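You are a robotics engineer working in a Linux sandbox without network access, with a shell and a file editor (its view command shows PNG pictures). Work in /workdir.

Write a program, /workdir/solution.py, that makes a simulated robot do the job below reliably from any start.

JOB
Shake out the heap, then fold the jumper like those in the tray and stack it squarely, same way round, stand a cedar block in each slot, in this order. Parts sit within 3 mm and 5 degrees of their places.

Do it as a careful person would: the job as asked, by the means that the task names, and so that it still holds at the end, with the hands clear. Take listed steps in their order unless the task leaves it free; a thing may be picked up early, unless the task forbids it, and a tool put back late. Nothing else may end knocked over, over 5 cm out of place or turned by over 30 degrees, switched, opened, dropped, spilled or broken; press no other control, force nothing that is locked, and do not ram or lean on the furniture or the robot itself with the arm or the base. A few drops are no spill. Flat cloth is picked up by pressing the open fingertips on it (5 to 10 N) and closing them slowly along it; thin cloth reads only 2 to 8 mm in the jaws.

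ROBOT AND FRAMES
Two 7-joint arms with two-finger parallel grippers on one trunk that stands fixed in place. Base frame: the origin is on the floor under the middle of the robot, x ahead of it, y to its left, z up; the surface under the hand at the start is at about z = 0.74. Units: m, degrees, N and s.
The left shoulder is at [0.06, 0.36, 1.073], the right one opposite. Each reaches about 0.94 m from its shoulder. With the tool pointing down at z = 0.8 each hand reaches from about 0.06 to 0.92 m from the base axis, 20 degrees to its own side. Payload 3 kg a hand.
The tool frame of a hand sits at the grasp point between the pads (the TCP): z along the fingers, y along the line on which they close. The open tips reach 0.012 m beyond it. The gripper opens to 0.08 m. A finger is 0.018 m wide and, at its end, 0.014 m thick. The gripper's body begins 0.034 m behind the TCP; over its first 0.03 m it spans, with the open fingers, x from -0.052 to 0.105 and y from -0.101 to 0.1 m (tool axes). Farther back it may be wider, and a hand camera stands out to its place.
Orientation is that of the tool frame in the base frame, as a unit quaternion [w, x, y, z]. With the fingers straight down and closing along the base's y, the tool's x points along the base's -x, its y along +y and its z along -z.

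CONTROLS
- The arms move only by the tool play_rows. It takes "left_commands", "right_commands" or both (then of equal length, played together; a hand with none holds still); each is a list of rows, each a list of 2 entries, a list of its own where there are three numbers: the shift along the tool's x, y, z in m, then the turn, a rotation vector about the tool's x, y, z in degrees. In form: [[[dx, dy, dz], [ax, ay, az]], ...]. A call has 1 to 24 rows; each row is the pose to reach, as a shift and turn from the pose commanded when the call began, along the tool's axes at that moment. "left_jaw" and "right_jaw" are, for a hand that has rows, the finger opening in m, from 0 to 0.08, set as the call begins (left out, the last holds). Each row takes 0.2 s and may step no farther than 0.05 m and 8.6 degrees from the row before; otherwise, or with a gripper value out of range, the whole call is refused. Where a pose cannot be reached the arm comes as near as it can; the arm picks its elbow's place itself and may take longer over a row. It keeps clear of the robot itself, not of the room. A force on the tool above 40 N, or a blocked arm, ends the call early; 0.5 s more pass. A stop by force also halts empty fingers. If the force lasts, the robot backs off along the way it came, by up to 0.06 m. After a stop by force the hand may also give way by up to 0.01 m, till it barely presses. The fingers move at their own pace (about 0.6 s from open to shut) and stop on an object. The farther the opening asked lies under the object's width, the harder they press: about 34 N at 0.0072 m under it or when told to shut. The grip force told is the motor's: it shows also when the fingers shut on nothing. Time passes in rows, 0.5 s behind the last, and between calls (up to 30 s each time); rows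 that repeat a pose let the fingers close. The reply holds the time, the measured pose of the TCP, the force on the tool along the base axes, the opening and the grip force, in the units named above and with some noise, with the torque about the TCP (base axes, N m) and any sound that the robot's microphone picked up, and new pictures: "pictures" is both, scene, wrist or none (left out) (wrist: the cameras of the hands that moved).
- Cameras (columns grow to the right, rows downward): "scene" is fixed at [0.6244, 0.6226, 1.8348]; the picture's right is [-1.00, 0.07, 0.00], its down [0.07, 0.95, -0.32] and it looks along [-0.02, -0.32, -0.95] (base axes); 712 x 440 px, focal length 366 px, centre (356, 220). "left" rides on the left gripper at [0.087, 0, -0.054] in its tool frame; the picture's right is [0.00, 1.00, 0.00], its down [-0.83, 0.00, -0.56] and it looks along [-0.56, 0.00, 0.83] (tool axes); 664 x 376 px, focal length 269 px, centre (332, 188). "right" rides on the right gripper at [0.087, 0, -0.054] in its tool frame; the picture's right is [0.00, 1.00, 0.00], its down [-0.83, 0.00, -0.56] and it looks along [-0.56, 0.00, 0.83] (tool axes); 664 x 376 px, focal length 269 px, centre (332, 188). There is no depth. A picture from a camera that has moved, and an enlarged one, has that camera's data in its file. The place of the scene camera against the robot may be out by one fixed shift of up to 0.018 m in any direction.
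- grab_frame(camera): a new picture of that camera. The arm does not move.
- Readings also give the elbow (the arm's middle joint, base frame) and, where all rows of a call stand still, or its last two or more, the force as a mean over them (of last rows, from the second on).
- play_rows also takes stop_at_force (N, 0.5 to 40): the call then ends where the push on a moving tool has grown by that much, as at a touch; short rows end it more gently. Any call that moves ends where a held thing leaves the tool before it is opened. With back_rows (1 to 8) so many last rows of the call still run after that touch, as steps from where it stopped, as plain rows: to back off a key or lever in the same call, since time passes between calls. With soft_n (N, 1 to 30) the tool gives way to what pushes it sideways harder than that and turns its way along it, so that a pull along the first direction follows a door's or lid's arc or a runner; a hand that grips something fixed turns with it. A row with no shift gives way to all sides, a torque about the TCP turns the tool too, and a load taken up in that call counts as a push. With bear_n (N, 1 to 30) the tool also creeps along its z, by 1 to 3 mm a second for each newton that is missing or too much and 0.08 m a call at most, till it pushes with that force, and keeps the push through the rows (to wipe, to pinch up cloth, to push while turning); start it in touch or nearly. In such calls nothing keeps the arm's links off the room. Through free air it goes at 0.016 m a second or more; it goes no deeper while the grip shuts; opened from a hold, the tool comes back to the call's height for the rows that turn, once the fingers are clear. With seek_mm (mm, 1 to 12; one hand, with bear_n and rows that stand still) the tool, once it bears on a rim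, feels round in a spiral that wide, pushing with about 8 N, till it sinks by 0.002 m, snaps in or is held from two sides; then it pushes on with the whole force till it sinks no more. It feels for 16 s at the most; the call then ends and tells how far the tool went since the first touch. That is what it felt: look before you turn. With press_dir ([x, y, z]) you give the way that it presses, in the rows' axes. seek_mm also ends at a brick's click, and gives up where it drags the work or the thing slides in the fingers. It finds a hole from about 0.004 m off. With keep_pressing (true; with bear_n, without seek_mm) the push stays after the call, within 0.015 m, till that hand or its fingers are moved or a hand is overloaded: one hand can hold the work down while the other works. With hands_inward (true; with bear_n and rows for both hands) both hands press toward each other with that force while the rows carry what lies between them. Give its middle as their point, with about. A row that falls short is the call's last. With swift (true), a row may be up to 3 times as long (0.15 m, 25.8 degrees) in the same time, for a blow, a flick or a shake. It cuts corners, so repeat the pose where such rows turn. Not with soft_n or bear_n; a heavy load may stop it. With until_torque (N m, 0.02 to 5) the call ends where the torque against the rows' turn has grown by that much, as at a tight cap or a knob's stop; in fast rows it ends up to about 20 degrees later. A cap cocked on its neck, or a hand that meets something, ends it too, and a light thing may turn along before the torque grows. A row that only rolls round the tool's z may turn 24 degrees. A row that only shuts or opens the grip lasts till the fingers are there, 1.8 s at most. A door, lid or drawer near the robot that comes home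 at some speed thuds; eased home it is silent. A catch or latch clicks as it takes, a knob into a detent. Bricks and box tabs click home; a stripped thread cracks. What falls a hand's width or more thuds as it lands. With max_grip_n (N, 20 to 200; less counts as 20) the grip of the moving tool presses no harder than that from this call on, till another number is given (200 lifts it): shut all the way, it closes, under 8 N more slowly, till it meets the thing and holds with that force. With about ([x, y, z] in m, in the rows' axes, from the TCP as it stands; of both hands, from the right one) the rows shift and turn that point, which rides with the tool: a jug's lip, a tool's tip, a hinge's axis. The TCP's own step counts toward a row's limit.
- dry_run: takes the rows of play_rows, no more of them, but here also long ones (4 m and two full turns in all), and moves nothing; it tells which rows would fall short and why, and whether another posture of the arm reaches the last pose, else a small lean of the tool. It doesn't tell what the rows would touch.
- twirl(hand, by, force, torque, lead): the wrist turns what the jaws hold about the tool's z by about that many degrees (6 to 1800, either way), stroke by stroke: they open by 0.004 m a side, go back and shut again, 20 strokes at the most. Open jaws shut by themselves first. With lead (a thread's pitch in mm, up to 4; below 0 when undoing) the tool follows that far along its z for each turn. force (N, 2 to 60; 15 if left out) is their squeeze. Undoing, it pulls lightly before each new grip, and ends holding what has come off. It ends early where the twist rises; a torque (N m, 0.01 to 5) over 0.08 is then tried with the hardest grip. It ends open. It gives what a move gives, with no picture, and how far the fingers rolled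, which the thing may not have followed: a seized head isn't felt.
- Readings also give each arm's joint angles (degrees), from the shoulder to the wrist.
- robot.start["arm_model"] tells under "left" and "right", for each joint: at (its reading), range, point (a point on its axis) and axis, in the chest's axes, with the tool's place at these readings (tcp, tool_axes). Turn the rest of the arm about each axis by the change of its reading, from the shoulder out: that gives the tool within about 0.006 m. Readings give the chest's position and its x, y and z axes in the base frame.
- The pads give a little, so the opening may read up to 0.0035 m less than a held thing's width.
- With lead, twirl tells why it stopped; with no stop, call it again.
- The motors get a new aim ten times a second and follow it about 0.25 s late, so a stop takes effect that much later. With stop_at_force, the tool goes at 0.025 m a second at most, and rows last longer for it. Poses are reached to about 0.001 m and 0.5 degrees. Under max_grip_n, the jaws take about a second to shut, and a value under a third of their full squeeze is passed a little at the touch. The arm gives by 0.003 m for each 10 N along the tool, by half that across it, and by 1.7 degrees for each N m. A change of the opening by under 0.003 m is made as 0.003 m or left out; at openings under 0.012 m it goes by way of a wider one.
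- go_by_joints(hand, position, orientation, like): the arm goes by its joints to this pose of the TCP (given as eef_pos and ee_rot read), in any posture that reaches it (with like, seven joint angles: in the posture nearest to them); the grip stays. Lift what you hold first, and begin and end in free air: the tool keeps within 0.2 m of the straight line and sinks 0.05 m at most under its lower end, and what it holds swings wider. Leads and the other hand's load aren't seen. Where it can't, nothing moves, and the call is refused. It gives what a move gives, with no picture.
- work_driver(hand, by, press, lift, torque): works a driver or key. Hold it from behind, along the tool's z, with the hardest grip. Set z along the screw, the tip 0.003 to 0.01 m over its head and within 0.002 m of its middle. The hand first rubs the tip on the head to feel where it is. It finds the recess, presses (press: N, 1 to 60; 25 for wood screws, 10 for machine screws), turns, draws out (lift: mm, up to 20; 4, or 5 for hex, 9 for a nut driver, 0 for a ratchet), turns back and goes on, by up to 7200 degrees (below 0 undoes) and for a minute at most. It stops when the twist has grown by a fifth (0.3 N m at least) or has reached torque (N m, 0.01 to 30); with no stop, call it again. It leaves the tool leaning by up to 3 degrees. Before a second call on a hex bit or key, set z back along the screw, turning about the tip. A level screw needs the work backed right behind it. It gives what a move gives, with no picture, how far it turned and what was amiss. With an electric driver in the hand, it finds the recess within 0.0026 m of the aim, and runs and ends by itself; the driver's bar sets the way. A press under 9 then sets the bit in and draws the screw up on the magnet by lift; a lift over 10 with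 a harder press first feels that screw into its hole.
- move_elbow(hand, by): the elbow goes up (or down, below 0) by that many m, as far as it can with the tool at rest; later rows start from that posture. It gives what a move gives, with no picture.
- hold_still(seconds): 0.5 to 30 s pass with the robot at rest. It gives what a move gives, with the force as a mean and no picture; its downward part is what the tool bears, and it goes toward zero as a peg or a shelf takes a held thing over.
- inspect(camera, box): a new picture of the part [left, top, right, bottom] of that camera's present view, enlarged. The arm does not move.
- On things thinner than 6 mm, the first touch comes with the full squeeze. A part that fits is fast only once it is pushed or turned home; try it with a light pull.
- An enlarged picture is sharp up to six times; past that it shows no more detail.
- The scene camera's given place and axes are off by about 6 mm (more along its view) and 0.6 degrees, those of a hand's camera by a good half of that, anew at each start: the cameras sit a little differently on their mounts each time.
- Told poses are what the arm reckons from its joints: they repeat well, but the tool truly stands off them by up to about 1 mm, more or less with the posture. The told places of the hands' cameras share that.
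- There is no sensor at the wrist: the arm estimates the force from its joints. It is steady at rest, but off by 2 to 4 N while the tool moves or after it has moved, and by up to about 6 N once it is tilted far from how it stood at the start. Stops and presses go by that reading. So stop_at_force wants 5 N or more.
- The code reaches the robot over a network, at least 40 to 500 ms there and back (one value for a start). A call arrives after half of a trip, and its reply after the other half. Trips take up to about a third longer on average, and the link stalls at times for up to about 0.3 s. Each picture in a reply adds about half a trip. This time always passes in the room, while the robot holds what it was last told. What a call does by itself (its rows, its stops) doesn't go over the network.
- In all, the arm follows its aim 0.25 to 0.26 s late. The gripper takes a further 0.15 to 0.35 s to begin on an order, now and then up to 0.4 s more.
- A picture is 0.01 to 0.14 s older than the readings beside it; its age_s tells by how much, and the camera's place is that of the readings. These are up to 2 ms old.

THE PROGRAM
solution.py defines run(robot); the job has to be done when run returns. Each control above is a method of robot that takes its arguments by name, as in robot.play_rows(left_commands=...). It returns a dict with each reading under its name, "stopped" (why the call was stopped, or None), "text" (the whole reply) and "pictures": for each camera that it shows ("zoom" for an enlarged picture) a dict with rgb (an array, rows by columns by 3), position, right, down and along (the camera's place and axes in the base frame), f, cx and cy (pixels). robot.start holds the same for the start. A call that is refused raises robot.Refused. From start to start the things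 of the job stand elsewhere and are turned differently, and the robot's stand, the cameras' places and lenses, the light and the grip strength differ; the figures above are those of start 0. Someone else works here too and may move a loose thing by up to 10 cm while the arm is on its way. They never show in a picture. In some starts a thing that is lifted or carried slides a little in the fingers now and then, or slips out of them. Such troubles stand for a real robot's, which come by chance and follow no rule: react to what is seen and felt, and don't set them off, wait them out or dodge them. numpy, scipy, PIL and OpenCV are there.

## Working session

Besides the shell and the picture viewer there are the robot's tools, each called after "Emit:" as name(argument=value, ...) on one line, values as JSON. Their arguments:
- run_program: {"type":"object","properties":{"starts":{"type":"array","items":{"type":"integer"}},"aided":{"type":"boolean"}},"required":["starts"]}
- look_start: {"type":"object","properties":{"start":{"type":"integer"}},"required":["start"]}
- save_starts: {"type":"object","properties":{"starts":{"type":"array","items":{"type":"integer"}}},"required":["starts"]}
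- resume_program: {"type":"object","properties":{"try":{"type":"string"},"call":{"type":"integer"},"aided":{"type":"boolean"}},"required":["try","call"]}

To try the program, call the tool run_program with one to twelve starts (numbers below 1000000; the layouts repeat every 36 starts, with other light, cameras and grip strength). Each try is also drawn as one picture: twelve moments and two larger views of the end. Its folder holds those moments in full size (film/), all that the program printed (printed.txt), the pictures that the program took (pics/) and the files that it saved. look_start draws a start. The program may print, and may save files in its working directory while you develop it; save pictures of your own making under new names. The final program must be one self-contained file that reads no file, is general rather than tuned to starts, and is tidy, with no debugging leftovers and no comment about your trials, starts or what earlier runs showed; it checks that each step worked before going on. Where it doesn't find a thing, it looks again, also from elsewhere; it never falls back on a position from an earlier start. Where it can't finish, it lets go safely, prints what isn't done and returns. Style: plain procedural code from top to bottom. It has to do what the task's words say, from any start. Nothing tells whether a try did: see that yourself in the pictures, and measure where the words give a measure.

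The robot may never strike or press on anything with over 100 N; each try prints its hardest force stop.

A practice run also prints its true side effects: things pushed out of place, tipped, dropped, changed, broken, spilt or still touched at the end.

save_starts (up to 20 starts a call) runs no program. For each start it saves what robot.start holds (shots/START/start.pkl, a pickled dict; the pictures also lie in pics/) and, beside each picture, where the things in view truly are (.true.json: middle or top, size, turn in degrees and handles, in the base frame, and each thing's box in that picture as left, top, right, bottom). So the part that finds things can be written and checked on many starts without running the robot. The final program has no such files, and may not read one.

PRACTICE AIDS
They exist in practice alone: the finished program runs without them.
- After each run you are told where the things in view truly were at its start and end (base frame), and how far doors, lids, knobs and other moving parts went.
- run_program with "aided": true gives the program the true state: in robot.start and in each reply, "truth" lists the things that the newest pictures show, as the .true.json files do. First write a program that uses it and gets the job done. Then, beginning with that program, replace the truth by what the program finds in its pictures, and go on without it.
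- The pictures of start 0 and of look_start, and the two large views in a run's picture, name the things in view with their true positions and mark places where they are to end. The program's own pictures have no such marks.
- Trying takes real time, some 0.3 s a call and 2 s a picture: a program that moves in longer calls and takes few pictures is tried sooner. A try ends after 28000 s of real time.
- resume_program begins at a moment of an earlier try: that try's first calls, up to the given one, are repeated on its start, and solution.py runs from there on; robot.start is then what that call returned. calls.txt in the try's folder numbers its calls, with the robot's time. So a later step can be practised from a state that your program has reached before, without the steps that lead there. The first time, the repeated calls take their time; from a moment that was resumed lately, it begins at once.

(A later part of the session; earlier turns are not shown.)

Emit:
run_program(starts=[0,34,21,28,13,2,17,1,15,22,9,30], aided=true)

```text
start 0: the program ran to its end; ended at 279 s after 122 calls; force stops 0; side effects: wl jumper is still touched; picture: runs/014_start0/film.png
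truly, at the start (base frame, m): blue jumper middle [0.727, 0.697, 0.767], its own corners (two of the hem, then the upper outer ends) [[0.707, 0.607, 0.742], [0.67, 0.812, 0.744], [0.732, 0.75, 0.744], [0.781, 0.69, 0.741]], the middle of its top edge [0.665, 0.693, 0.742], 19% lying open; cedar block middle [0.681, -0.026, 0.773], turned -12.0 degrees; cedar block middle [0.724, -0.016, 0.773], turned -90.0 degrees; cedar block middle [0.66, -0.084, 0.773], turned -90.0 degrees; cedar block middle [0.73, -0.072, 0.773], turned -151.0 degrees; folded jumper middle [0.406, -0.058, 0.786], turned -89.0 degrees; woollens tray middle [0.432, -0.06, 0.755], turned -90.0 degrees; folded jumper middle [0.403, -0.059, 0.761], turned -91.0 degrees; cedar block board middle [0.692, -0.05, 0.746], turned -90.0 degrees
truly, at the end (base frame, m): blue jumper middle [0.492, -0.064, 0.847], its own corners (two of the hem, then the upper outer ends) [[0.478, -0.103, 0.813], [0.62, -0.034, 0.752], [0.518, -0.123, 0.796], [0.501, -0.047, 0.855]], the middle of its top edge [0.539, -0.052, 0.823], 17% lying open; cedar block middle [0.681, -0.026, 0.773], turned -12.0 degrees; cedar block middle [0.724, -0.016, 0.773], turned -90.0 degrees; cedar block middle [0.66, -0.084, 0.773], turned -90.0 degrees; cedar block middle [0.73, -0.072, 0.773], turned -151.0 degrees; folded jumper middle [0.406, -0.058, 0.786], turned -89.0 degrees; folded jumper middle [0.403, -0.059, 0.761], turned -91.0 degrees; woollens tray middle [0.432, -0.06, 0.755], turned -90.0 degrees; cedar block board middle [0.692, -0.05, 0.746], turned -90.0 degrees
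olution.py", line 1146, in single
    move({hand:path[1:]},step=0.02,hold=1); check_hold([hand]); let_go([hand],0.05)
    ~~~~^^^^^^^^^^^^^^^^^^^^^^^^^^^^^^^^^^
  File "solution.py", line 265, in move
    raise Trouble("an arm cannot follow its way")
<run_path>.Trouble: an arm cannot follow its way

t 279.4 real 2430

start 34: the program ran to its end; ended at 299 s after 116 calls; force stops 0; side effects: none; picture: runs/014_start34/film.png
truly, at the start (base frame, m): blue jumper middle [0.794, 0.602, 0.766], its own corners (two of the hem, then the upper outer ends) [[0.795, 0.509, 0.742], [0.713, 0.701, 0.744], [0.787, 0.655, 0.744], [0.848, 0.607, 0.741]], the middle of its top edge [0.735, 0.583, 0.742], 19% lying open; cedar block middle [0.66, -0.116, 0.773], turned -90.0 degrees; cedar block middle [0.724, -0.116, 0.773], turned -90.0 degrees; cedar block middle [0.682, -0.18, 0.773], turned -116.0 degrees; cedar block middle [0.724, -0.184, 0.773], turned -90.0 degrees; cedar block board middle [0.692, -0.15, 0.746], turned -90.0 degrees; woollens tray middle [0.432, -0.16, 0.755], turned -90.0 degrees; folded jumper middle [0.406, -0.158, 0.786], turned -89.0 degrees; folded jumper middle [0.403, -0.159, 0.761], turned -91.0 degrees; towel middle [0.761, -0.512, 0.76], its own corners [[0.815, -0.598, 0.741], [0.81, -0.5, 0.741], [0.722, -0.445, 0.741], [0.694, -0.516, 0.741]], 17% lying open
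truly, at the end (base frame, m): blue jumper middle [0.405, -0.166, 0.809], its own corners (two of the hem, then the upper outer ends) [[0.506, -0.155, 0.786], [0.53, -0.205, 0.756], [0.448, -0.211, 0.811], [0.398, -0.07, 0.811]], the middle of its top edge [0.488, -0.165, 0.812], 26% lying open; cedar block middle [0.66, -0.116, 0.773], turned -90.0 degrees; cedar block middle [0.724, -0.116, 0.773], turned -90.0 degrees; cedar block middle [0.682, -0.18, 0.773], turned -116.0 degrees; cedar block middle [0.724, -0.184, 0.773], turned -90.0 degrees; folded jumper middle [0.406, -0.158, 0.786], turned -89.0 degrees; folded jumper middle [0.403, -0.159, 0.761], turned -91.0 degrees; woollens tray middle [0.432, -0.16, 0.755], turned -90.0 degrees
t 299.0 real 2526

start 21: the program ran to its end; ended at 329 s after 131 calls; force stops 0; side effects: none; picture: runs/014_start21/film.png
truly, at the start (base frame, m): blue jumper middle [0.683, 0.062, 0.766], its own corners (two of the hem, then the upper outer ends) [[0.712, -0.027, 0.742], [0.575, 0.131, 0.744], [0.659, 0.11, 0.744], [0.733, 0.083, 0.741]], the middle of its top edge [0.632, 0.025, 0.742], 19% lying open; cedar block middle [0.61, -0.666, 0.773], turned -90.0 degrees; cedar block middle [0.674, -0.666, 0.773], turned -90.0 degrees; cedar block middle [0.61, -0.734, 0.773], turned -90.0 degrees; cedar block middle [0.674, -0.734, 0.773], turned -90.0 degrees; folded jumper middle [0.356, -0.708, 0.786], turned -89.0 degrees; folded jumper middle [0.353, -0.709, 0.761], turned -91.0 degrees; woollens tray middle [0.382, -0.71, 0.755], turned -90.0 degrees
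truly, at the end (base frame, m): blue jumper middle [0.371, -0.704, 0.809], its own corners (two of the hem, then the upper outer ends) [[0.383, -0.748, 0.806], [0.56, -0.68, 0.752], [0.43, -0.751, 0.816], [0.336, -0.657, 0.807]], the middle of its top edge [0.41, -0.682, 0.819], 27% lying open; cedar block middle [0.61, -0.666, 0.773], turned -90.0 degrees; cedar block middle [0.674, -0.666, 0.773], turned -90.0 degrees; cedar block middle [0.61, -0.734, 0.773], turned -90.0 degrees; cedar block middle [0.674, -0.734, 0.773], turned -90.0 degrees; folded jumper middle [0.356, -0.708, 0.786], turned -89.0 degrees; folded jumper middle [0.353, -0.709, 0.761], turned -91.0 degrees; woollens tray middle [0.382, -0.71, 0.755], turned -90.0 degrees; cedar block board middle [0.642, -0.7, 0.746], turned -90.0 degrees
t 329.2 real 2613

start 28: the program ran to its end; ended at 323 s after 142 calls; force stops 0; side effects: wl tray was pushed out of place; picture: runs/014_start28/film.png
truly, at the start (base frame, m): blue jumper middle [0.689, 0.27, 0.766], its own corners (two of the hem, then the upper outer ends) [[0.701, 0.178, 0.742], [0.597, 0.359, 0.744], [0.676, 0.321, 0.744], [0.742, 0.281, 0.741]], the middle of its top edge [0.632, 0.244, 0.742], 19% lying open; cedar block middle [0.608, -0.481, 0.773], turned -97.0 degrees; cedar block middle [0.675, -0.464, 0.773], turned -93.0 degrees; cedar block middle [0.608, -0.529, 0.773], turned -93.0 degrees; cedar block middle [0.672, -0.532, 0.773], turned -93.0 degrees; folded jumper middle [0.356, -0.508, 0.786], turned -89.0 degrees; folded jumper middle [0.353, -0.509, 0.761], turned -91.0 degrees; woollens tray middle [0.382, -0.51, 0.755], turned -90.0 degrees
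truly, at the end (base frame, m): blue jumper middle [0.329, -0.413, 0.816], its own corners (two of the hem, then the upper outer ends) [[0.351, -0.426, 0.804], [0.355, -0.367, 0.804], [0.375, -0.429, 0.803], [0.352, -0.38, 0.805]], the middle of its top edge [0.431, -0.416, 0.807], 21% lying open; cedar block middle [0.608, -0.481, 0.773], turned -97.0 degrees; cedar block middle [0.675, -0.464, 0.773], turned -93.0 degrees; cedar block middle [0.608, -0.529, 0.773], turned -93.0 degrees; cedar block middle [0.672, -0.532, 0.773], turned -93.0 degrees; folded jumper middle [0.356, -0.407, 0.786], turned -90.0 degrees; folded jumper middle [0.354, -0.409, 0.761], turned -91.0 degrees; woollens tray middle [0.383, -0.409, 0.755], turned -90.0 degrees; cedar block board middle [0.642, -0.497, 0.746], turned -93.0 degrees
t 322.5 real 2589

start 13: the program ran to its end; ended at 286 s after 105 calls; force stops 1, the hardest at 40 N; side effects: none; picture: runs/014_start13/film.png
truly, at the start (base frame, m): blue jumper middle [0.782, 0.411, 0.766], its own corners (two of the hem, then the upper outer ends) [[0.764, 0.32, 0.742], [0.723, 0.525, 0.744], [0.786, 0.464, 0.744], [0.837, 0.405, 0.741]], the middle of its top edge [0.72, 0.405, 0.742], 19% lying open; cedar block middle [0.76, -0.316, 0.773], turned -90.0 degrees; cedar block middle [0.824, -0.316, 0.773], turned -90.0 degrees; cedar block middle [0.76, -0.384, 0.773], turned -90.0 degrees; cedar block middle [0.824, -0.384, 0.773], turned -90.0 degrees; folded jumper middle [0.506, -0.358, 0.786], turned -89.0 degrees; folded jumper middle [0.503, -0.359, 0.761], turned -91.0 degrees; woollens tray middle [0.532, -0.36, 0.755], turned -90.0 degrees; cedar block board middle [0.792,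 -0.35, 0.746], turned -90.0 degrees
truly, at the end (base frame, m): blue jumper middle [0.516, -0.36, 0.812], its own corners (two of the hem, then the upper outer ends) [[0.601, -0.29, 0.75], [0.614, -0.405, 0.784], [0.54, -0.407, 0.807], [0.51, -0.307, 0.817]], the middle of its top edge [0.563, -0.356, 0.829], 24% lying open; cedar block middle [0.76, -0.316, 0.773], turned -90.0 degrees; cedar block middle [0.824, -0.316, 0.773], turned -90.0 degrees; cedar block middle [0.76, -0.384, 0.773], turned -90.0 degrees; cedar block middle [0.824, -0.384, 0.773], turned -90.0 degrees; folded jumper middle [0.506, -0.358, 0.786], turned -89.0 degrees; folded jumper middle [0.503, -0.359, 0.761], turned -91.0 degrees; woollens tray middle [0.532, -0.36, 0.755], turned -90.0 degrees
t 285.5 real 2138

start 2: the program ran to its end; ended at 257 s after 116 calls; force stops 1, the hardest at 40 N; side effects: none; picture: runs/014_start2/film.png
truly, at the start (base frame, m): blue jumper middle [0.747, 0.297, 0.766], its own corners (two of the hem, then the upper outer ends) [[0.776, 0.209, 0.742], [0.639, 0.366, 0.744], [0.723, 0.345, 0.744], [0.797, 0.319, 0.741]], the middle of its top edge [0.696, 0.261, 0.742], 19% lying open; cedar block middle [0.677, -0.438, 0.773], turned 142.0 degrees; cedar block middle [0.723, -0.419, 0.773], turned -92.0 degrees; cedar block middle [0.657, -0.485, 0.773], turned -92.0 degrees; cedar block middle [0.721, -0.487, 0.773], turned -92.0 degrees; folded jumper middle [0.406, -0.458, 0.786], turned -89.0 degrees; woollens tray middle [0.432, -0.46, 0.755], turned -90.0 degrees; folded jumper middle [0.403, -0.459, 0.761], turned -91.0 degrees; cedar block board middle [0.69, -0.452, 0.746], turned -92.0 degrees
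truly, at the end (base frame, m): blue jumper middle [0.392, -0.463, 0.815], its own corners (two of the hem, then the upper outer ends) [[0.449, -0.47, 0.808], [0.456, -0.429, 0.82], [0.443, -0.478, 0.81], [0.409, -0.411, 0.818]], the middle of its top edge [0.481, -0.466, 0.813], 20% lying open; cedar block middle [0.677, -0.438, 0.773], turned 142.0 degrees; cedar block middle [0.723, -0.419, 0.773], turned -92.0 degrees; cedar block middle [0.657, -0.485, 0.773], turned -92.0 degrees; cedar block middle [0.721, -0.487, 0.773], turned -92.0 degrees; folded jumper middle [0.406, -0.458, 0.786], turned -89.0 degrees; folded jumper middle [0.403, -0.459, 0.761], turned -91.0 degrees; woollens tray middle [0.432, -0.46, 0.755], turned -90.0 degrees
t 257.0 real 2408

start 17: the program ran to its end; ended at 257 s after 105 calls; force stops 0; side effects: none; picture: runs/014_start17/film.png
truly, at the start (base frame, m): blue jumper middle [0.83, 0.41, 0.766], its own corners (two of the hem, then the upper outer ends) [[0.86, 0.322, 0.742], [0.721, 0.478, 0.744], [0.806, 0.457, 0.744], [0.879, 0.432, 0.741]], the middle of its top edge [0.779, 0.373, 0.742], 19% lying open; cedar block middle [0.729, -0.289, 0.773], turned 88.0 degrees; cedar block middle [0.774, -0.266, 0.773], turned -90.0 degrees; cedar block middle [0.819, -0.219, 0.765], turned 143.0 degrees; cedar block middle [0.75, -0.343, 0.773], turned -46.0 degrees; folded jumper middle [0.456, -0.308, 0.786], turned -89.0 degrees; woollens tray middle [0.482, -0.31, 0.755], turned -90.0 degrees; folded jumper middle [0.453, -0.309, 0.761], turned -91.0 degrees; cedar block board middle [0.742, -0.3, 0.746], turned -90.0 degrees
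truly, at the end (base frame, m): blue jumper middle [0.466, -0.313, 0.813], its own corners (two of the hem, then the upper outer ends) [[0.562, -0.301, 0.75], [0.542, -0.351, 0.81], [0.529, -0.374, 0.814], [0.443, -0.234, 0.819]], the middle of its top edge [0.506, -0.295, 0.824], 22% lying open; cedar block middle [0.729, -0.289, 0.773], turned 88.0 degrees; cedar block middle [0.774, -0.266, 0.773], turned -90.0 degrees; cedar block middle [0.819, -0.219, 0.765], turned 143.0 degrees; cedar block middle [0.75, -0.343, 0.773], turned -46.0 degrees; folded jumper middle [0.456, -0.308, 0.786], turned -89.0 degrees; folded jumper middle [0.453, -0.309, 0.761], turned -91.0 degrees; woollens tray middle [0.482, -0.31, 0.755], turned -90.0 degrees
t 256.8 real 2205

start 1: the program ran to its end; ended at 256 s after 112 calls; force stops 0; side effects: none; picture: runs/014_start1/film.png
truly, at the start (base frame, m): blue jumper middle [0.815, 0.338, 0.766], its own corners (two of the hem, then the upper outer ends) [[0.815, 0.245, 0.742], [0.734, 0.438, 0.744], [0.808, 0.391, 0.744], [0.869, 0.343, 0.741]], the middle of its top edge [0.755, 0.32, 0.742], 19% lying open; cedar block middle [0.71, -0.366, 0.773], turned -90.0 degrees; cedar block middle [0.727, -0.422, 0.773], turned 46.0 degrees; cedar block middle [0.682, -0.293, 0.751], turned 179.0 degrees; cedar block middle [0.774, -0.434, 0.773], turned -90.0 degrees; folded jumper middle [0.456, -0.408, 0.786], turned -89.0 degrees; folded jumper middle [0.453, -0.409, 0.761], turned -91.0 degrees; woollens tray middle [0.482, -0.41, 0.755], turned -90.0 degrees; cedar block board middle [0.742, -0.4, 0.746], turned -90.0 degrees
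truly, at the end (base frame, m): blue jumper middle [0.47, -0.41, 0.809], its own corners (two of the hem, then the upper outer ends) [[0.534, -0.436, 0.804], [0.582, -0.377, 0.763], [0.523, -0.495, 0.824], [0.464, -0.377, 0.815]], the middle of its top edge [0.53, -0.376, 0.81], 27% lying open; cedar block middle [0.71, -0.366, 0.773], turned -90.0 degrees; cedar block middle [0.727, -0.422, 0.773], turned 46.0 degrees; cedar block middle [0.682, -0.293, 0.751], turned 179.0 degrees; cedar block middle [0.774, -0.434, 0.773], turned -90.0 degrees; folded jumper middle [0.456, -0.408, 0.786], turned -89.0 degrees; folded jumper middle [0.453, -0.409, 0.761], turned -91.0 degrees; woollens tray middle [0.482, -0.41, 0.755], turned -90.0 degrees
t 256.0 real 2231

start 15: the program ran to its end; ended at 241 s after 101 calls; force stops 0; side effects: wl jumper is still touched; picture: runs/014_start15/film.png
truly, at the start (base frame, m): blue jumper middle [0.781, 0.499, 0.766], its own corners (two of the hem, then the upper outer ends) [[0.804, 0.409, 0.742], [0.678, 0.576, 0.744], [0.761, 0.549, 0.744], [0.832, 0.517, 0.741]], the middle of its top edge [0.728, 0.467, 0.742], 18% lying open; cedar block middle [0.66, -0.216, 0.773], turned -90.0 degrees; cedar block middle [0.724, -0.216, 0.773], turned -90.0 degrees; cedar block middle [0.663, -0.275, 0.773], turned -117.0 degrees; cedar block middle [0.725, -0.268, 0.773], turned 22.0 degrees; cedar block board middle [0.692, -0.25, 0.746], turned -90.0 degrees; folded jumper middle [0.406, -0.258, 0.786], turned -89.0 degrees; woollens tray middle [0.432, -0.26, 0.755], turned -90.0 degrees; folded jumper middle [0.403, -0.259, 0.761], turned -91.0 degrees; towel middle [0.761, -0.612, 0.76],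 its own corners [[0.815, -0.698, 0.741], [0.81, -0.6, 0.741], [0.722, -0.545, 0.741], [0.694, -0.616, 0.741]], 17% lying open
truly, at the end (base frame, m): blue jumper middle [0.529, -0.229, 0.969], its own corners (two of the hem, then the upper outer ends) [[0.507, -0.271, 0.95], [0.514, -0.172, 0.957], [0.537, -0.256, 0.909], [0.533, -0.214, 0.929]], the middle of its top edge [0.548, -0.226, 0.875], 11% lying open; cedar block middle [0.66, -0.216, 0.773], turned -90.0 degrees; cedar block middle [0.724, -0.216, 0.773], turned -90.0 degrees; cedar block middle [0.663, -0.275, 0.773], turned -117.0 degrees; cedar block middle [0.725, -0.268, 0.773], turned 22.0 degrees; folded jumper middle [0.406, -0.258, 0.786], turned -89.0 degrees; woollens tray middle [0.432, -0.26, 0.755], turned -90.0 degrees; folded jumper middle [0.403, -0.259, 0.761], turned -91.0 degrees; cedar block board middle [0.692, -0.25, 0.746], turned -90.0 degrees
 File "solution.py", line 1145, in single
    move({hand:path[0]},step=0.03,hold=4); call('grab_frame',camera='scene')
    ~~~~^^^^^^^^^^^^^^^^^^^^^^^^^^^^^^^^^
  File "solution.py", line 265, in move
    raise Trouble("an arm cannot follow its way")
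<run_path>.Trouble: an arm cannot follow its way

t 241.1 real 2050

start 22: the program ran to its end; ended at 421 s after 161 calls; force stops 0; side effects: none; picture: runs/014_start22/film.png
truly, at the start (base frame, m): blue jumper middle [0.829, 0.337, 0.767], its own corners (two of the hem, then the upper outer ends) [[0.818, 0.245, 0.742], [0.761, 0.446, 0.744], [0.828, 0.391, 0.744], [0.883, 0.335, 0.741]], the middle of its top edge [0.767, 0.327, 0.742], 19% lying open; cedar block middle [0.71, -0.316, 0.773], turned -90.0 degrees; cedar block middle [0.774, -0.316, 0.773], turned -90.0 degrees; cedar block middle [0.73, -0.38, 0.773], turned -96.0 degrees; cedar block middle [0.785, -0.388, 0.773], turned 147.0 degrees; folded jumper middle [0.456, -0.358, 0.786], turned -89.0 degrees; folded jumper middle [0.453, -0.359, 0.761], turned -91.0 degrees
truly, at the end (base frame, m): blue jumper middle [0.467, -0.362, 0.811], its own corners (two of the hem, then the upper outer ends) [[0.572, -0.319, 0.75], [0.556, -0.417, 0.802], [0.506, -0.403, 0.809], [0.454, -0.294, 0.814]], the middle of its top edge [0.544, -0.351, 0.809], 25% lying open; cedar block middle [0.71, -0.316, 0.773], turned -90.0 degrees; cedar block middle [0.774, -0.316, 0.773], turned -90.0 degrees; cedar block middle [0.73, -0.38, 0.773], turned -96.0 degrees; cedar block middle [0.785, -0.388, 0.773], turned 147.0 degrees; folded jumper middle [0.456, -0.358, 0.786], turned -89.0 degrees; folded jumper middle [0.453, -0.359, 0.761], turned -91.0 degrees; woollens tray middle [0.482, -0.36, 0.755], turned -90.0 degrees
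t 420.6 real 2996

start 9: the program ran to its end; ended at 278 s after 110 calls; force stops 0; side effects: none; picture: runs/014_start9/film.png
truly, at the start (base frame, m): blue jumper middle [0.706, 0.379, 0.766], its own corners (two of the hem, then the upper outer ends) [[0.716, 0.287, 0.742], [0.615, 0.47, 0.744], [0.693, 0.431, 0.744], [0.759, 0.39, 0.741]], the middle of its top edge [0.648, 0.355, 0.742], 19% lying open; cedar block middle [0.724, -0.399, 0.773], turned -170.0 degrees; cedar block middle [0.679, -0.327, 0.773], turned 159.0 degrees; cedar block middle [0.66, -0.384, 0.773], turned -90.0 degrees; cedar block middle [0.811, -0.406, 0.751], turned -91.0 degrees; folded jumper middle [0.406, -0.358, 0.786], turned -89.0 degrees; woollens tray middle [0.432, -0.36, 0.755], turned -90.0 degrees; cedar block board middle [0.692, -0.35, 0.746], turned -90.0 degrees; folded jumper middle [0.403, -0.359, 0.761], turned -91.0 degrees
truly, at the end (base frame, m): blue jumper middle [0.398, -0.364, 0.81], its own corners (two of the hem, then the upper outer ends) [[0.431, -0.427, 0.805], [0.5, -0.398, 0.753], [0.425, -0.425, 0.815], [0.421, -0.328, 0.804]], the middle of its top edge [0.492, -0.356, 0.811], 26% lying open; cedar block middle [0.724, -0.399, 0.773], turned -170.0 degrees; cedar block middle [0.679, -0.327, 0.773], turned 159.0 degrees; cedar block middle [0.66, -0.384, 0.773], turned -90.0 degrees; cedar block middle [0.811, -0.406, 0.751], turned -91.0 degrees; folded jumper middle [0.406, -0.358, 0.786], turned -89.0 degrees; folded jumper middle [0.403, -0.359, 0.761], turned -91.0 degrees; woollens tray middle [0.432, -0.36, 0.755], turned -90.0 degrees
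t 277.5 real 2295

start 30: the program ran to its end; ended at 292 s after 121 calls; force stops 0; side effects: none; picture: runs/014_start30/film.png
truly, at the start (base frame, m): blue jumper middle [0.781, 0.185, 0.766], its own corners (two of the hem, then the upper outer ends) [[0.769, 0.093, 0.742], [0.715, 0.295, 0.744], [0.781, 0.239, 0.744], [0.835, 0.183, 0.741]], the middle of its top edge [0.719, 0.175, 0.742], 19% lying open; cedar block middle [0.66, -0.516, 0.773], turned -90.0 degrees; cedar block middle [0.724, -0.516, 0.773], turned -90.0 degrees; cedar block middle [0.646, -0.566, 0.773], turned 64.0 degrees; cedar block middle [0.724, -0.584, 0.773], turned -90.0 degrees; folded jumper middle [0.406, -0.558, 0.786], turned -89.0 degrees; folded jumper middle [0.403, -0.559, 0.761], turned -91.0 degrees; woollens tray middle [0.432, -0.56, 0.755], turned -90.0 degrees; cedar block board middle [0.692, -0.55, 0.746], turned -90.0 degrees
truly, at the end (base frame, m): blue jumper middle [0.389, -0.557, 0.817], its own corners (two of the hem, then the upper outer ends) [[0.459, -0.604, 0.817], [0.426, -0.507, 0.819], [0.431, -0.566, 0.807], [0.408, -0.512, 0.819]], the middle of its top edge [0.471, -0.557, 0.807], 20% lying open; cedar block middle [0.66, -0.516, 0.773], turned -90.0 degrees; cedar block middle [0.724, -0.516, 0.773], turned -90.0 degrees; cedar block middle [0.646, -0.566, 0.773], turned 64.0 degrees; cedar block middle [0.724, -0.584, 0.773], turned -90.0 degrees; folded jumper middle [0.406, -0.558, 0.786], turned -89.0 degrees; folded jumper middle [0.403, -0.559, 0.761], turned -91.0 degrees; woollens tray middle [0.432, -0.56, 0.755], turned -90.0 degrees
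t 291.6 real 2533
```

```bash
cd /workdir && ls runs | tail -15 && wc -l src/*.py dev/*.py && cat src/core.py
```

```text
013_start30
013_start34
013_start9
014_start0
014_start1
014_start13
014_start15
014_start17
014_start2
014_start21
014_start22
014_start28
014_start30
014_start34
014_start9
   229 src/blocks.py
    80 src/blockvision.py
   408 src/cloth.py
   130 src/clothvision.py
   382 src/core.py
    85 src/survey.py
    81 src/tray.py
    11 dev/build.py
     8 dev/cv.py
    44 dev/dry.py
    40 dev/exp10.py
   187 dev/exp3.py
    33 dev/exp4.py
    22 dev/exp5.py
    14 dev/exp6.py
    44 dev/exp7.py
    24 dev/exp8.py
    16 dev/exp9.py
    33 dev/exp_common.py
    31 dev/fake.py
    67 dev/lib0.py
    11 dev/lint.py
    14 dev/mont.py
    12 dev/pick.py
    21 dev/sheet.py
    13 dev/snaps.py
    20 dev/vis.py
  2060 total
import cv2
import numpy as np
from scipy import ndimage
from scipy.optimize import least_squares
from scipy.spatial.transform import Rotation

HANDS = ("left", "right")
SIDE = {"left": 1.0, "right": -1.0}
OTHER = {"left": "right", "right": "left"}
SHOULDER = {"left": np.array([0.06, 0.36, 1.073]), "right": np.array([0.06, -0.36, 1.073])}
ARM_SPAN = (0.235, 0.697)               # shoulder to wrist: nearly folded, nearly straight
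TABLE = 0.74
TOUCH = TABLE + 0.012                   # the TCP with the fingertips on the table
CAMERA_ON_HAND = np.array([0.087, 0.0, -0.054])
HAND_BODY = np.array([[x, side * y, -0.034] for x, y in ((-0.052, 0.05), (-0.025, 0.1), (0.025, 0.1), (0.105, 0.05))
                      for side in (-1, 1)])
CELL = 0.002                            # the mesh of a map of the table
FINGERS_DOWN = Rotation.from_matrix(np.diag([-1.0, 1.0, -1.0]))

STATE = {}                              # the robot, its last reply and what has been measured


class Trouble(Exception):
    """A step did not work."""


class Missed(Trouble):
    """The fingers shut on nothing."""


def attempt(step, *arguments):
    """Runs a step that may fail without harm; tells whether it worked."""
    try:
        step(*arguments)
        return True
    except Trouble as trouble:
        log("attempt", step.__name__, trouble)  # dev
        return False


def insist(step, *arguments):
    """Runs a step, and up to three times more if the fingers miss."""
    for _ in range(3):
        try:
            return step(*arguments)
        except Missed:
            log("missed", step.__name__)  # dev
            continue
    return step(*arguments)


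# ---------------------------------------------------------------- poses
# A pose is [x, y, z, yaw, lean x, lean y]. Yaw is the way the hand's camera faces; the jaws
# close across it. The lean points where the fingers point, its length is the tilt in degrees.

def unit(v):
    v = np.asarray(v, float)
    return v / np.maximum(np.linalg.norm(v, axis=-1, keepdims=True), 1e-9)


def heading(degrees):
    return np.array([np.cos(np.radians(degrees)), np.sin(np.radians(degrees))])


def bearing(v):
    return float(np.degrees(np.arctan2(v[1], v[0])))


def across(v):
    return np.array([-v[1], v[0]])


def wrap(angle, period=360.0):
    return (angle + period / 2) % period - period / 2


def make_pose(xy, z, yaw=0.0, lean=(0.0, 0.0)):
    return np.array([xy[0], xy[1], z, yaw, lean[0], lean[1]], float)


def shifted(pose, dx=0.0, dy=0.0, dz=0.0):
    return pose + np.array([dx, dy, dz, 0.0, 0.0, 0.0])


def at_height(pose, z):
    return shifted(pose, dz=z - pose[2])


def rotation(poses):
    yaw, x, y = np.asarray(poses)[..., 3:].T
    lean = Rotation.from_rotvec(np.array([y, -x, 0 * x]).T, degrees=True)
    return lean * Rotation.from_rotvec(np.array([0 * x, 0 * x, yaw]).T, degrees=True) * FINGERS_DOWN


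def reading(hand, name):
    return np.array(STATE["reply"][hand + "_" + name], float)


def tool_turn(hand):
    return Rotation.from_quat(np.roll(reading(hand, "ee_rot"), -1))


def pose_of(hand):
    axes = tool_turn(hand).as_matrix()
    lean = unit(axes[:2, 2]) * np.degrees(np.arccos(np.clip(-axes[2, 2], -1, 1)))
    upright = Rotation.from_rotvec([-lean[1], lean[0], 0.0], degrees=True).as_matrix() @ axes
    last = STATE["yaw"][hand]
    position = reading(hand, "eef_pos")
    return make_pose(position, position[2], last + wrap(bearing(-upright[:2, 0]) - last), lean)


def stretch(hand, poses):
    """How far the wrist is from the shoulder with the tool at these poses."""
    tilt = np.radians(np.linalg.norm(poses[..., 4:], axis=-1, keepdims=True))
    fingers = np.concatenate([unit(poses[..., 4:]) * np.sin(tilt), -np.cos(tilt)], -1)
    flange = poses[..., :3] - 0.207 * fingers - SHOULDER[hand]
    along = (flange * fingers).sum(-1)
    return np.hypot(along, np.linalg.norm(flange - along[..., None] * fingers, axis=-1) - 0.088)


def overreach(hand, poses):
    """How far these poses lie outside of what the arm can reach."""
    span = stretch(hand, np.asarray(poses))
    return np.maximum(np.maximum(span - ARM_SPAN[1], ARM_SPAN[0] - span), 0.0)


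def within_reach(hand, poses, way=None):
    """The poses, leaned out or in (or along a given way) as far as the arm needs."""
    flat = np.atleast_2d(poses)
    outward = unit(flat[:, :2] - SHOULDER[hand][:2])
    way = outward if way is None else unit(way) * np.sign(outward @ way + 1e-9)[:, None]
    way = way * np.where(stretch(hand, flat) < ARM_SPAN[0], -1.0, 1.0)[:, None]
    tilts = np.arange(0.0, 80.0, 0.5)
    tried = np.repeat(flat[:, None], len(tilts), 1)
    tried[..., 4:] += way[:, None] * tilts[:, None]
    best = np.argmin(overreach(hand, tried) + 1e-4 * tilts, axis=1)
    return tried[np.arange(len(flat)), best].reshape(np.shape(poses))


def body_height(pose):
    """The height of the lowest corner of the gripper's body."""
    return pose[2] + rotation(pose).apply(HAND_BODY)[:, 2].min()


def wrist_room(hand, xy, yaw):
    """Degrees left before the wrist's last joint meets its stop."""
    middle = bearing(np.asarray(xy[:2]) - SHOULDER[hand][:2]) - 45.0 * SIDE[hand]
    return 164.0 - abs(yaw - middle)


def jaw_yaws(hand, xy, closing, near=0.0):
    """The yaws at which the jaws close along this line, the nearest to a preferred yaw first."""
    options = [wrap(bearing(closing) - 90.0, 180.0) + 180.0 * k for k in (-1, 0, 1)]
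    return sorted((y for y in options if wrist_room(hand, xy, y) > 20), key=lambda y: abs(y - near))


def tool_at(hand, angles):
    """The place and the axes of the tool at these joint angles."""
    model = STATE["robot"].start["arm_model"][hand]
    place, axes = np.array(model["tcp"]), np.array(model["tool_axes"]).T
    turns = np.array(model["axis"]) * (np.asarray(angles) - model["at"])[:, None]
    for point, turn in zip(model["point"][::-1], Rotation.from_rotvec(turns, degrees=True).as_matrix()[::-1]):
        place, axes = point + turn @ (place - point), turn @ axes
    return place + [0.0, 0.0, SHOULDER[hand][2]], axes


def easy_posture(hand, pose):
    """Joint angles for this pose with the elbow up and in one plane with the fingers."""
    facing = bearing(pose[:2] - SHOULDER[hand][:2])
    guess = np.array([-SIDE[hand] * facing, 20, 0, 110, 0, 45, SIDE[hand] * (pose[3] - facing)])
    wanted = rotation(pose).as_matrix()

    def misfit(angles):
        place, axes = tool_at(hand, angles)
        return np.r_[1000 * (place - pose[:3]), 100 * (axes - wanted).ravel(),
                     0.1 * angles[4], 0.05 * angles[2], 0.002 * (angles - guess)]

    return least_squares(misfit, guess, method="lm", max_nfev=200).x


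# ---------------------------------------------------------------- moving

def call(control, **arguments):
    """Calls one of the robot's controls and keeps its reply."""
    try:
        reply = getattr(STATE["robot"], control)(**arguments)
    except STATE["robot"].Refused as refusal:
        raise Trouble("the robot refuses: %s" % refusal) from None
    STATE["reply"] = {**STATE["reply"], "pictures": {}, **reply}
    return reply


def play(paths, jaw=None, **options):
    """One call: a list of poses for each hand, one a row; None keeps the hand where it is."""
    for hand, path in paths.items():
        origin, back = reading(hand, "eef_pos"), tool_turn(hand).inv()
        options[hand + "_commands"] = [
            [[0.0] * 3, [0.0] * 3] if pose is None else
            [back.apply(pose[:3] - origin).tolist(),
             (back * rotation(pose)).as_rotvec(degrees=True).tolist()] for pose in path]
        if jaw and hand in jaw:
            options[hand + "_jaw"] = float(jaw[hand])
    reply = call("play_rows", **options)
    for hand in paths:
        STATE["yaw"][hand] = unwound_yaw(hand)
    trace(paths, options)  # dev
    return reply


def unwound_yaw(hand):
    """The hand's yaw, counted on the turn that the wrist is on."""
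    STATE["yaw"][hand] = bearing(reading(hand, "eef_pos") - SHOULDER[hand]) - 45.0 * SIDE[hand]
    return pose_of(hand)[3]


def between(poses, places):
    return np.stack([np.interp(places, np.arange(len(poses)), column) for column in poses.T], -1)


def plan(goals, step):
    """Evenly paced rows through each hand's poses, and for each row how many it has passed."""
    legs = max(len(poses) for poses in goals.values())
    fine = np.linspace(0, legs, 30 * legs + 1)
    ways = {hand: within_reach(hand, between(np.array([pose_of(hand)] + list(poses)), fine))
            for hand, poses in goals.items()}
    cost = np.full(len(fine) - 1, 1e-6)
    for hand, way in ways.items():
        way[0] = pose_of(hand)
        turns = rotation(way)
        cost = np.maximum(cost, np.linalg.norm(np.diff(way[:, :3], axis=0), axis=1) / step)
        cost = np.maximum(cost, np.degrees((turns[:-1].inv() * turns[1:]).magnitude()) / 7.6)
    total = np.r_[0.0, np.cumsum(cost)]
    marks = np.linspace(0, total[-1], int(np.ceil(total[-1])) + 1)[1:]
    places = np.interp(marks, total, np.arange(len(total)))
    return {hand: between(way, places) for hand, way in ways.items()}, (places / 30).astype(int)


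def arrived(hand, pose):
    turn = np.degrees((tool_turn(hand).inv() * rotation(pose)).magnitude())
    return np.linalg.norm(reading(hand, "eef_pos") - pose[:3]) < 0.007 and turn < 4.0


def move(goals, step=0.045, hold=0, jaw=None, **options):
    """Takes each hand through its poses, in step with the other; a touch that is asked for ends the move."""
    goals = {hand: list(np.atleast_2d(poses)) for hand, poses in goals.items()}
    setbacks = 0
    while True:
        paths, passed = plan(goals, step)
        last = len(passed) + hold <= 24
        count = len(passed) if last else min(24, (len(passed) + 1) // 2)
        part = {h: list(path[:count]) + [path[-1]] * (hold * last) for h, path in paths.items()}
        asked = {name: value for name, value in options.items() if last or name != "pictures"}
        reply = play(part, jaw, **asked)
        if reply["stopped"]:
            if "stop_at_force" in options:
                return reply
            raise Trouble(reply["stopped"].split(";")[0])
        if all(arrived(hand, path[-1]) for hand, path in part.items()):
            if last:
                return reply
            done = passed[count - 1]
        else:
            setbacks += 1
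            if setbacks > 3:
                raise Trouble("an arm cannot follow its way")
            gaps = sum(np.linalg.norm(paths[h][:count, :3] - pose_of(h)[:3], axis=1) for h in paths)
            done = passed[np.argmin(gaps)]
        goals = {hand: poses[min(done, len(poses) - 1):] for hand, poses in goals.items()}


def swing(hand, pose):
    """Takes a hand to this pose by its joints, and the arm into an easy posture."""
    call("go_by_joints", hand=hand, position=pose[:3].tolist(),
         orientation=np.roll(rotation(pose).as_quat(), 1).tolist(), like=easy_posture(hand, pose).tolist())
    STATE["yaw"][hand] = unwound_yaw(hand)
    trace({hand: []}, {"goal": np.round(pose, 3).tolist()})  # dev


def travel(hand, pose):
    """Takes a hand up from the table and through free air to this pose."""
    if pose_of(hand)[2] < 0.895:
        move({hand: at_height(pose_of(hand), 0.91)})
    pose = within_reach(hand, pose)
    if not (attempt(swing, hand, pose) and arrived(hand, pose)):
        move({hand: pose})


def set_jaws(jaw, rows=1, **options):
    return play({hand: [None] * rows for hand in jaw}, jaw, **options)


def arc(start, end, rise, count=12):
    """Poses on a bow from start to end."""
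    angles = np.pi * np.arange(1, count + 1) / count
    shares = 0.5 * angles / np.pi + 0.25 * (1 - np.cos(angles))
    return [shifted(start + (end - start) * s, dz=rise * np.sin(a)) for s, a in zip(shares, angles)]


def rest_pose(hand):
    return make_pose((0.40, STATE["middle"] + 0.5 * SIDE[hand]), 1.1)


# ---------------------------------------------------------------- looking

def project(picture, points):
    d = np.asarray(points, float) - picture["position"]
    depth = np.maximum(d @ picture["along"], 1e-3)
    return np.stack([picture["cx"] + picture["f"] * (d @ picture["right"]) / depth,
                     picture["cy"] + picture["f"] * (d @ picture["down"]) / depth], -1)


def sample(picture, image, points):
    """What an image of this picture's size holds at these points in the room; 0 outside it."""
    u, v = np.moveaxis(project(picture, points) - 0.5, -1, 0)
    return ndimage.map_coordinates(np.asarray(image, np.float32), [v, u], order=1, output=float)


def in_view(picture, points):
    """Whether these points show in a hand's picture, clear of its border and of the fingers."""
    u, v = np.moveaxis(project(picture, points), -1, 0)
    height, width = picture["rgb"].shape[:2]
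    return (u > 4) & (u < width - 4) & (v > 4) & (v < 0.67 * height)


def corrected(picture, mount):
    """The picture with its camera shifted (m) and turned (radians) on its mount."""
    axes = np.array([picture["right"], picture["down"], picture["along"]])
    right, down, along = Rotation.from_rotvec(mount[3:]).as_matrix().T @ axes
    return dict(picture, position=picture["position"] + mount[:3] @ axes, right=right, down=down, along=along)


def grid(centre, half, z, cell):
    xs = centre[0] + np.arange(-half[0], half[0], cell)
    ys = centre[1] + np.arange(-half[1], half[1], cell)
    x, y = np.meshgrid(xs, ys, indexing="ij")
    return np.stack([x, y, np.full_like(x, z)], -1)


def log_colours(picture):
    return np.moveaxis(np.log(cv2.GaussianBlur(picture["rgb"].astype(np.float32), (0, 0), 0.8) + 4.0), -1, 0)


def is_blue(picture):
    r, g, b = log_colours(picture)
    return np.minimum(b - g, 0.5 * (b - r)) > 0.07


def is_green(picture):
    r, g, b = log_colours(picture)
    return (g - r > 0.03) & (g - b > 0.0)


def redness(picture):
    r, g, b = log_colours(picture)
    return r - 1.5 * g + 0.5 * b


def view_pose(hand, xy, height, yaw=0.0):
    """A pose from which the hand's camera sees this place from above, clear of the fingers."""
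    poses = []
    for pitch in range(-24, 40, 2):
        pose = make_pose((0, 0), 0, yaw, heading(yaw) * pitch)
        back = heading(yaw) * height * np.tan(np.radians(pitch + 24))
        pose[:3] = np.r_[np.asarray(xy[:2]) - back, TABLE + height] - rotation(pose).apply(CAMERA_ON_HAND)
        poses.append(pose)
    return poses[np.argmin(overreach(hand, poses))]


def picture_of(hand):
    """The hand's picture at this moment."""
    if hand not in STATE["reply"]["pictures"]:
        call("grab_frame", camera=hand)
    return corrected(STATE["reply"]["pictures"][hand], STATE["mount"][hand])


def look(hand, xy, height, yaw=0.0):
    """A picture of this place from above."""
    pose = view_pose(hand, xy, height, yaw)
    above = at_height(pose_of(hand), max(pose_of(hand)[2], min(pose[2], 0.92)))
    move({hand: [above, pose]}, hold=1, jaw={hand: 0.08}, pictures="wrist")
    snap(picture_of(hand))  # dev
    return picture_of(hand)
```

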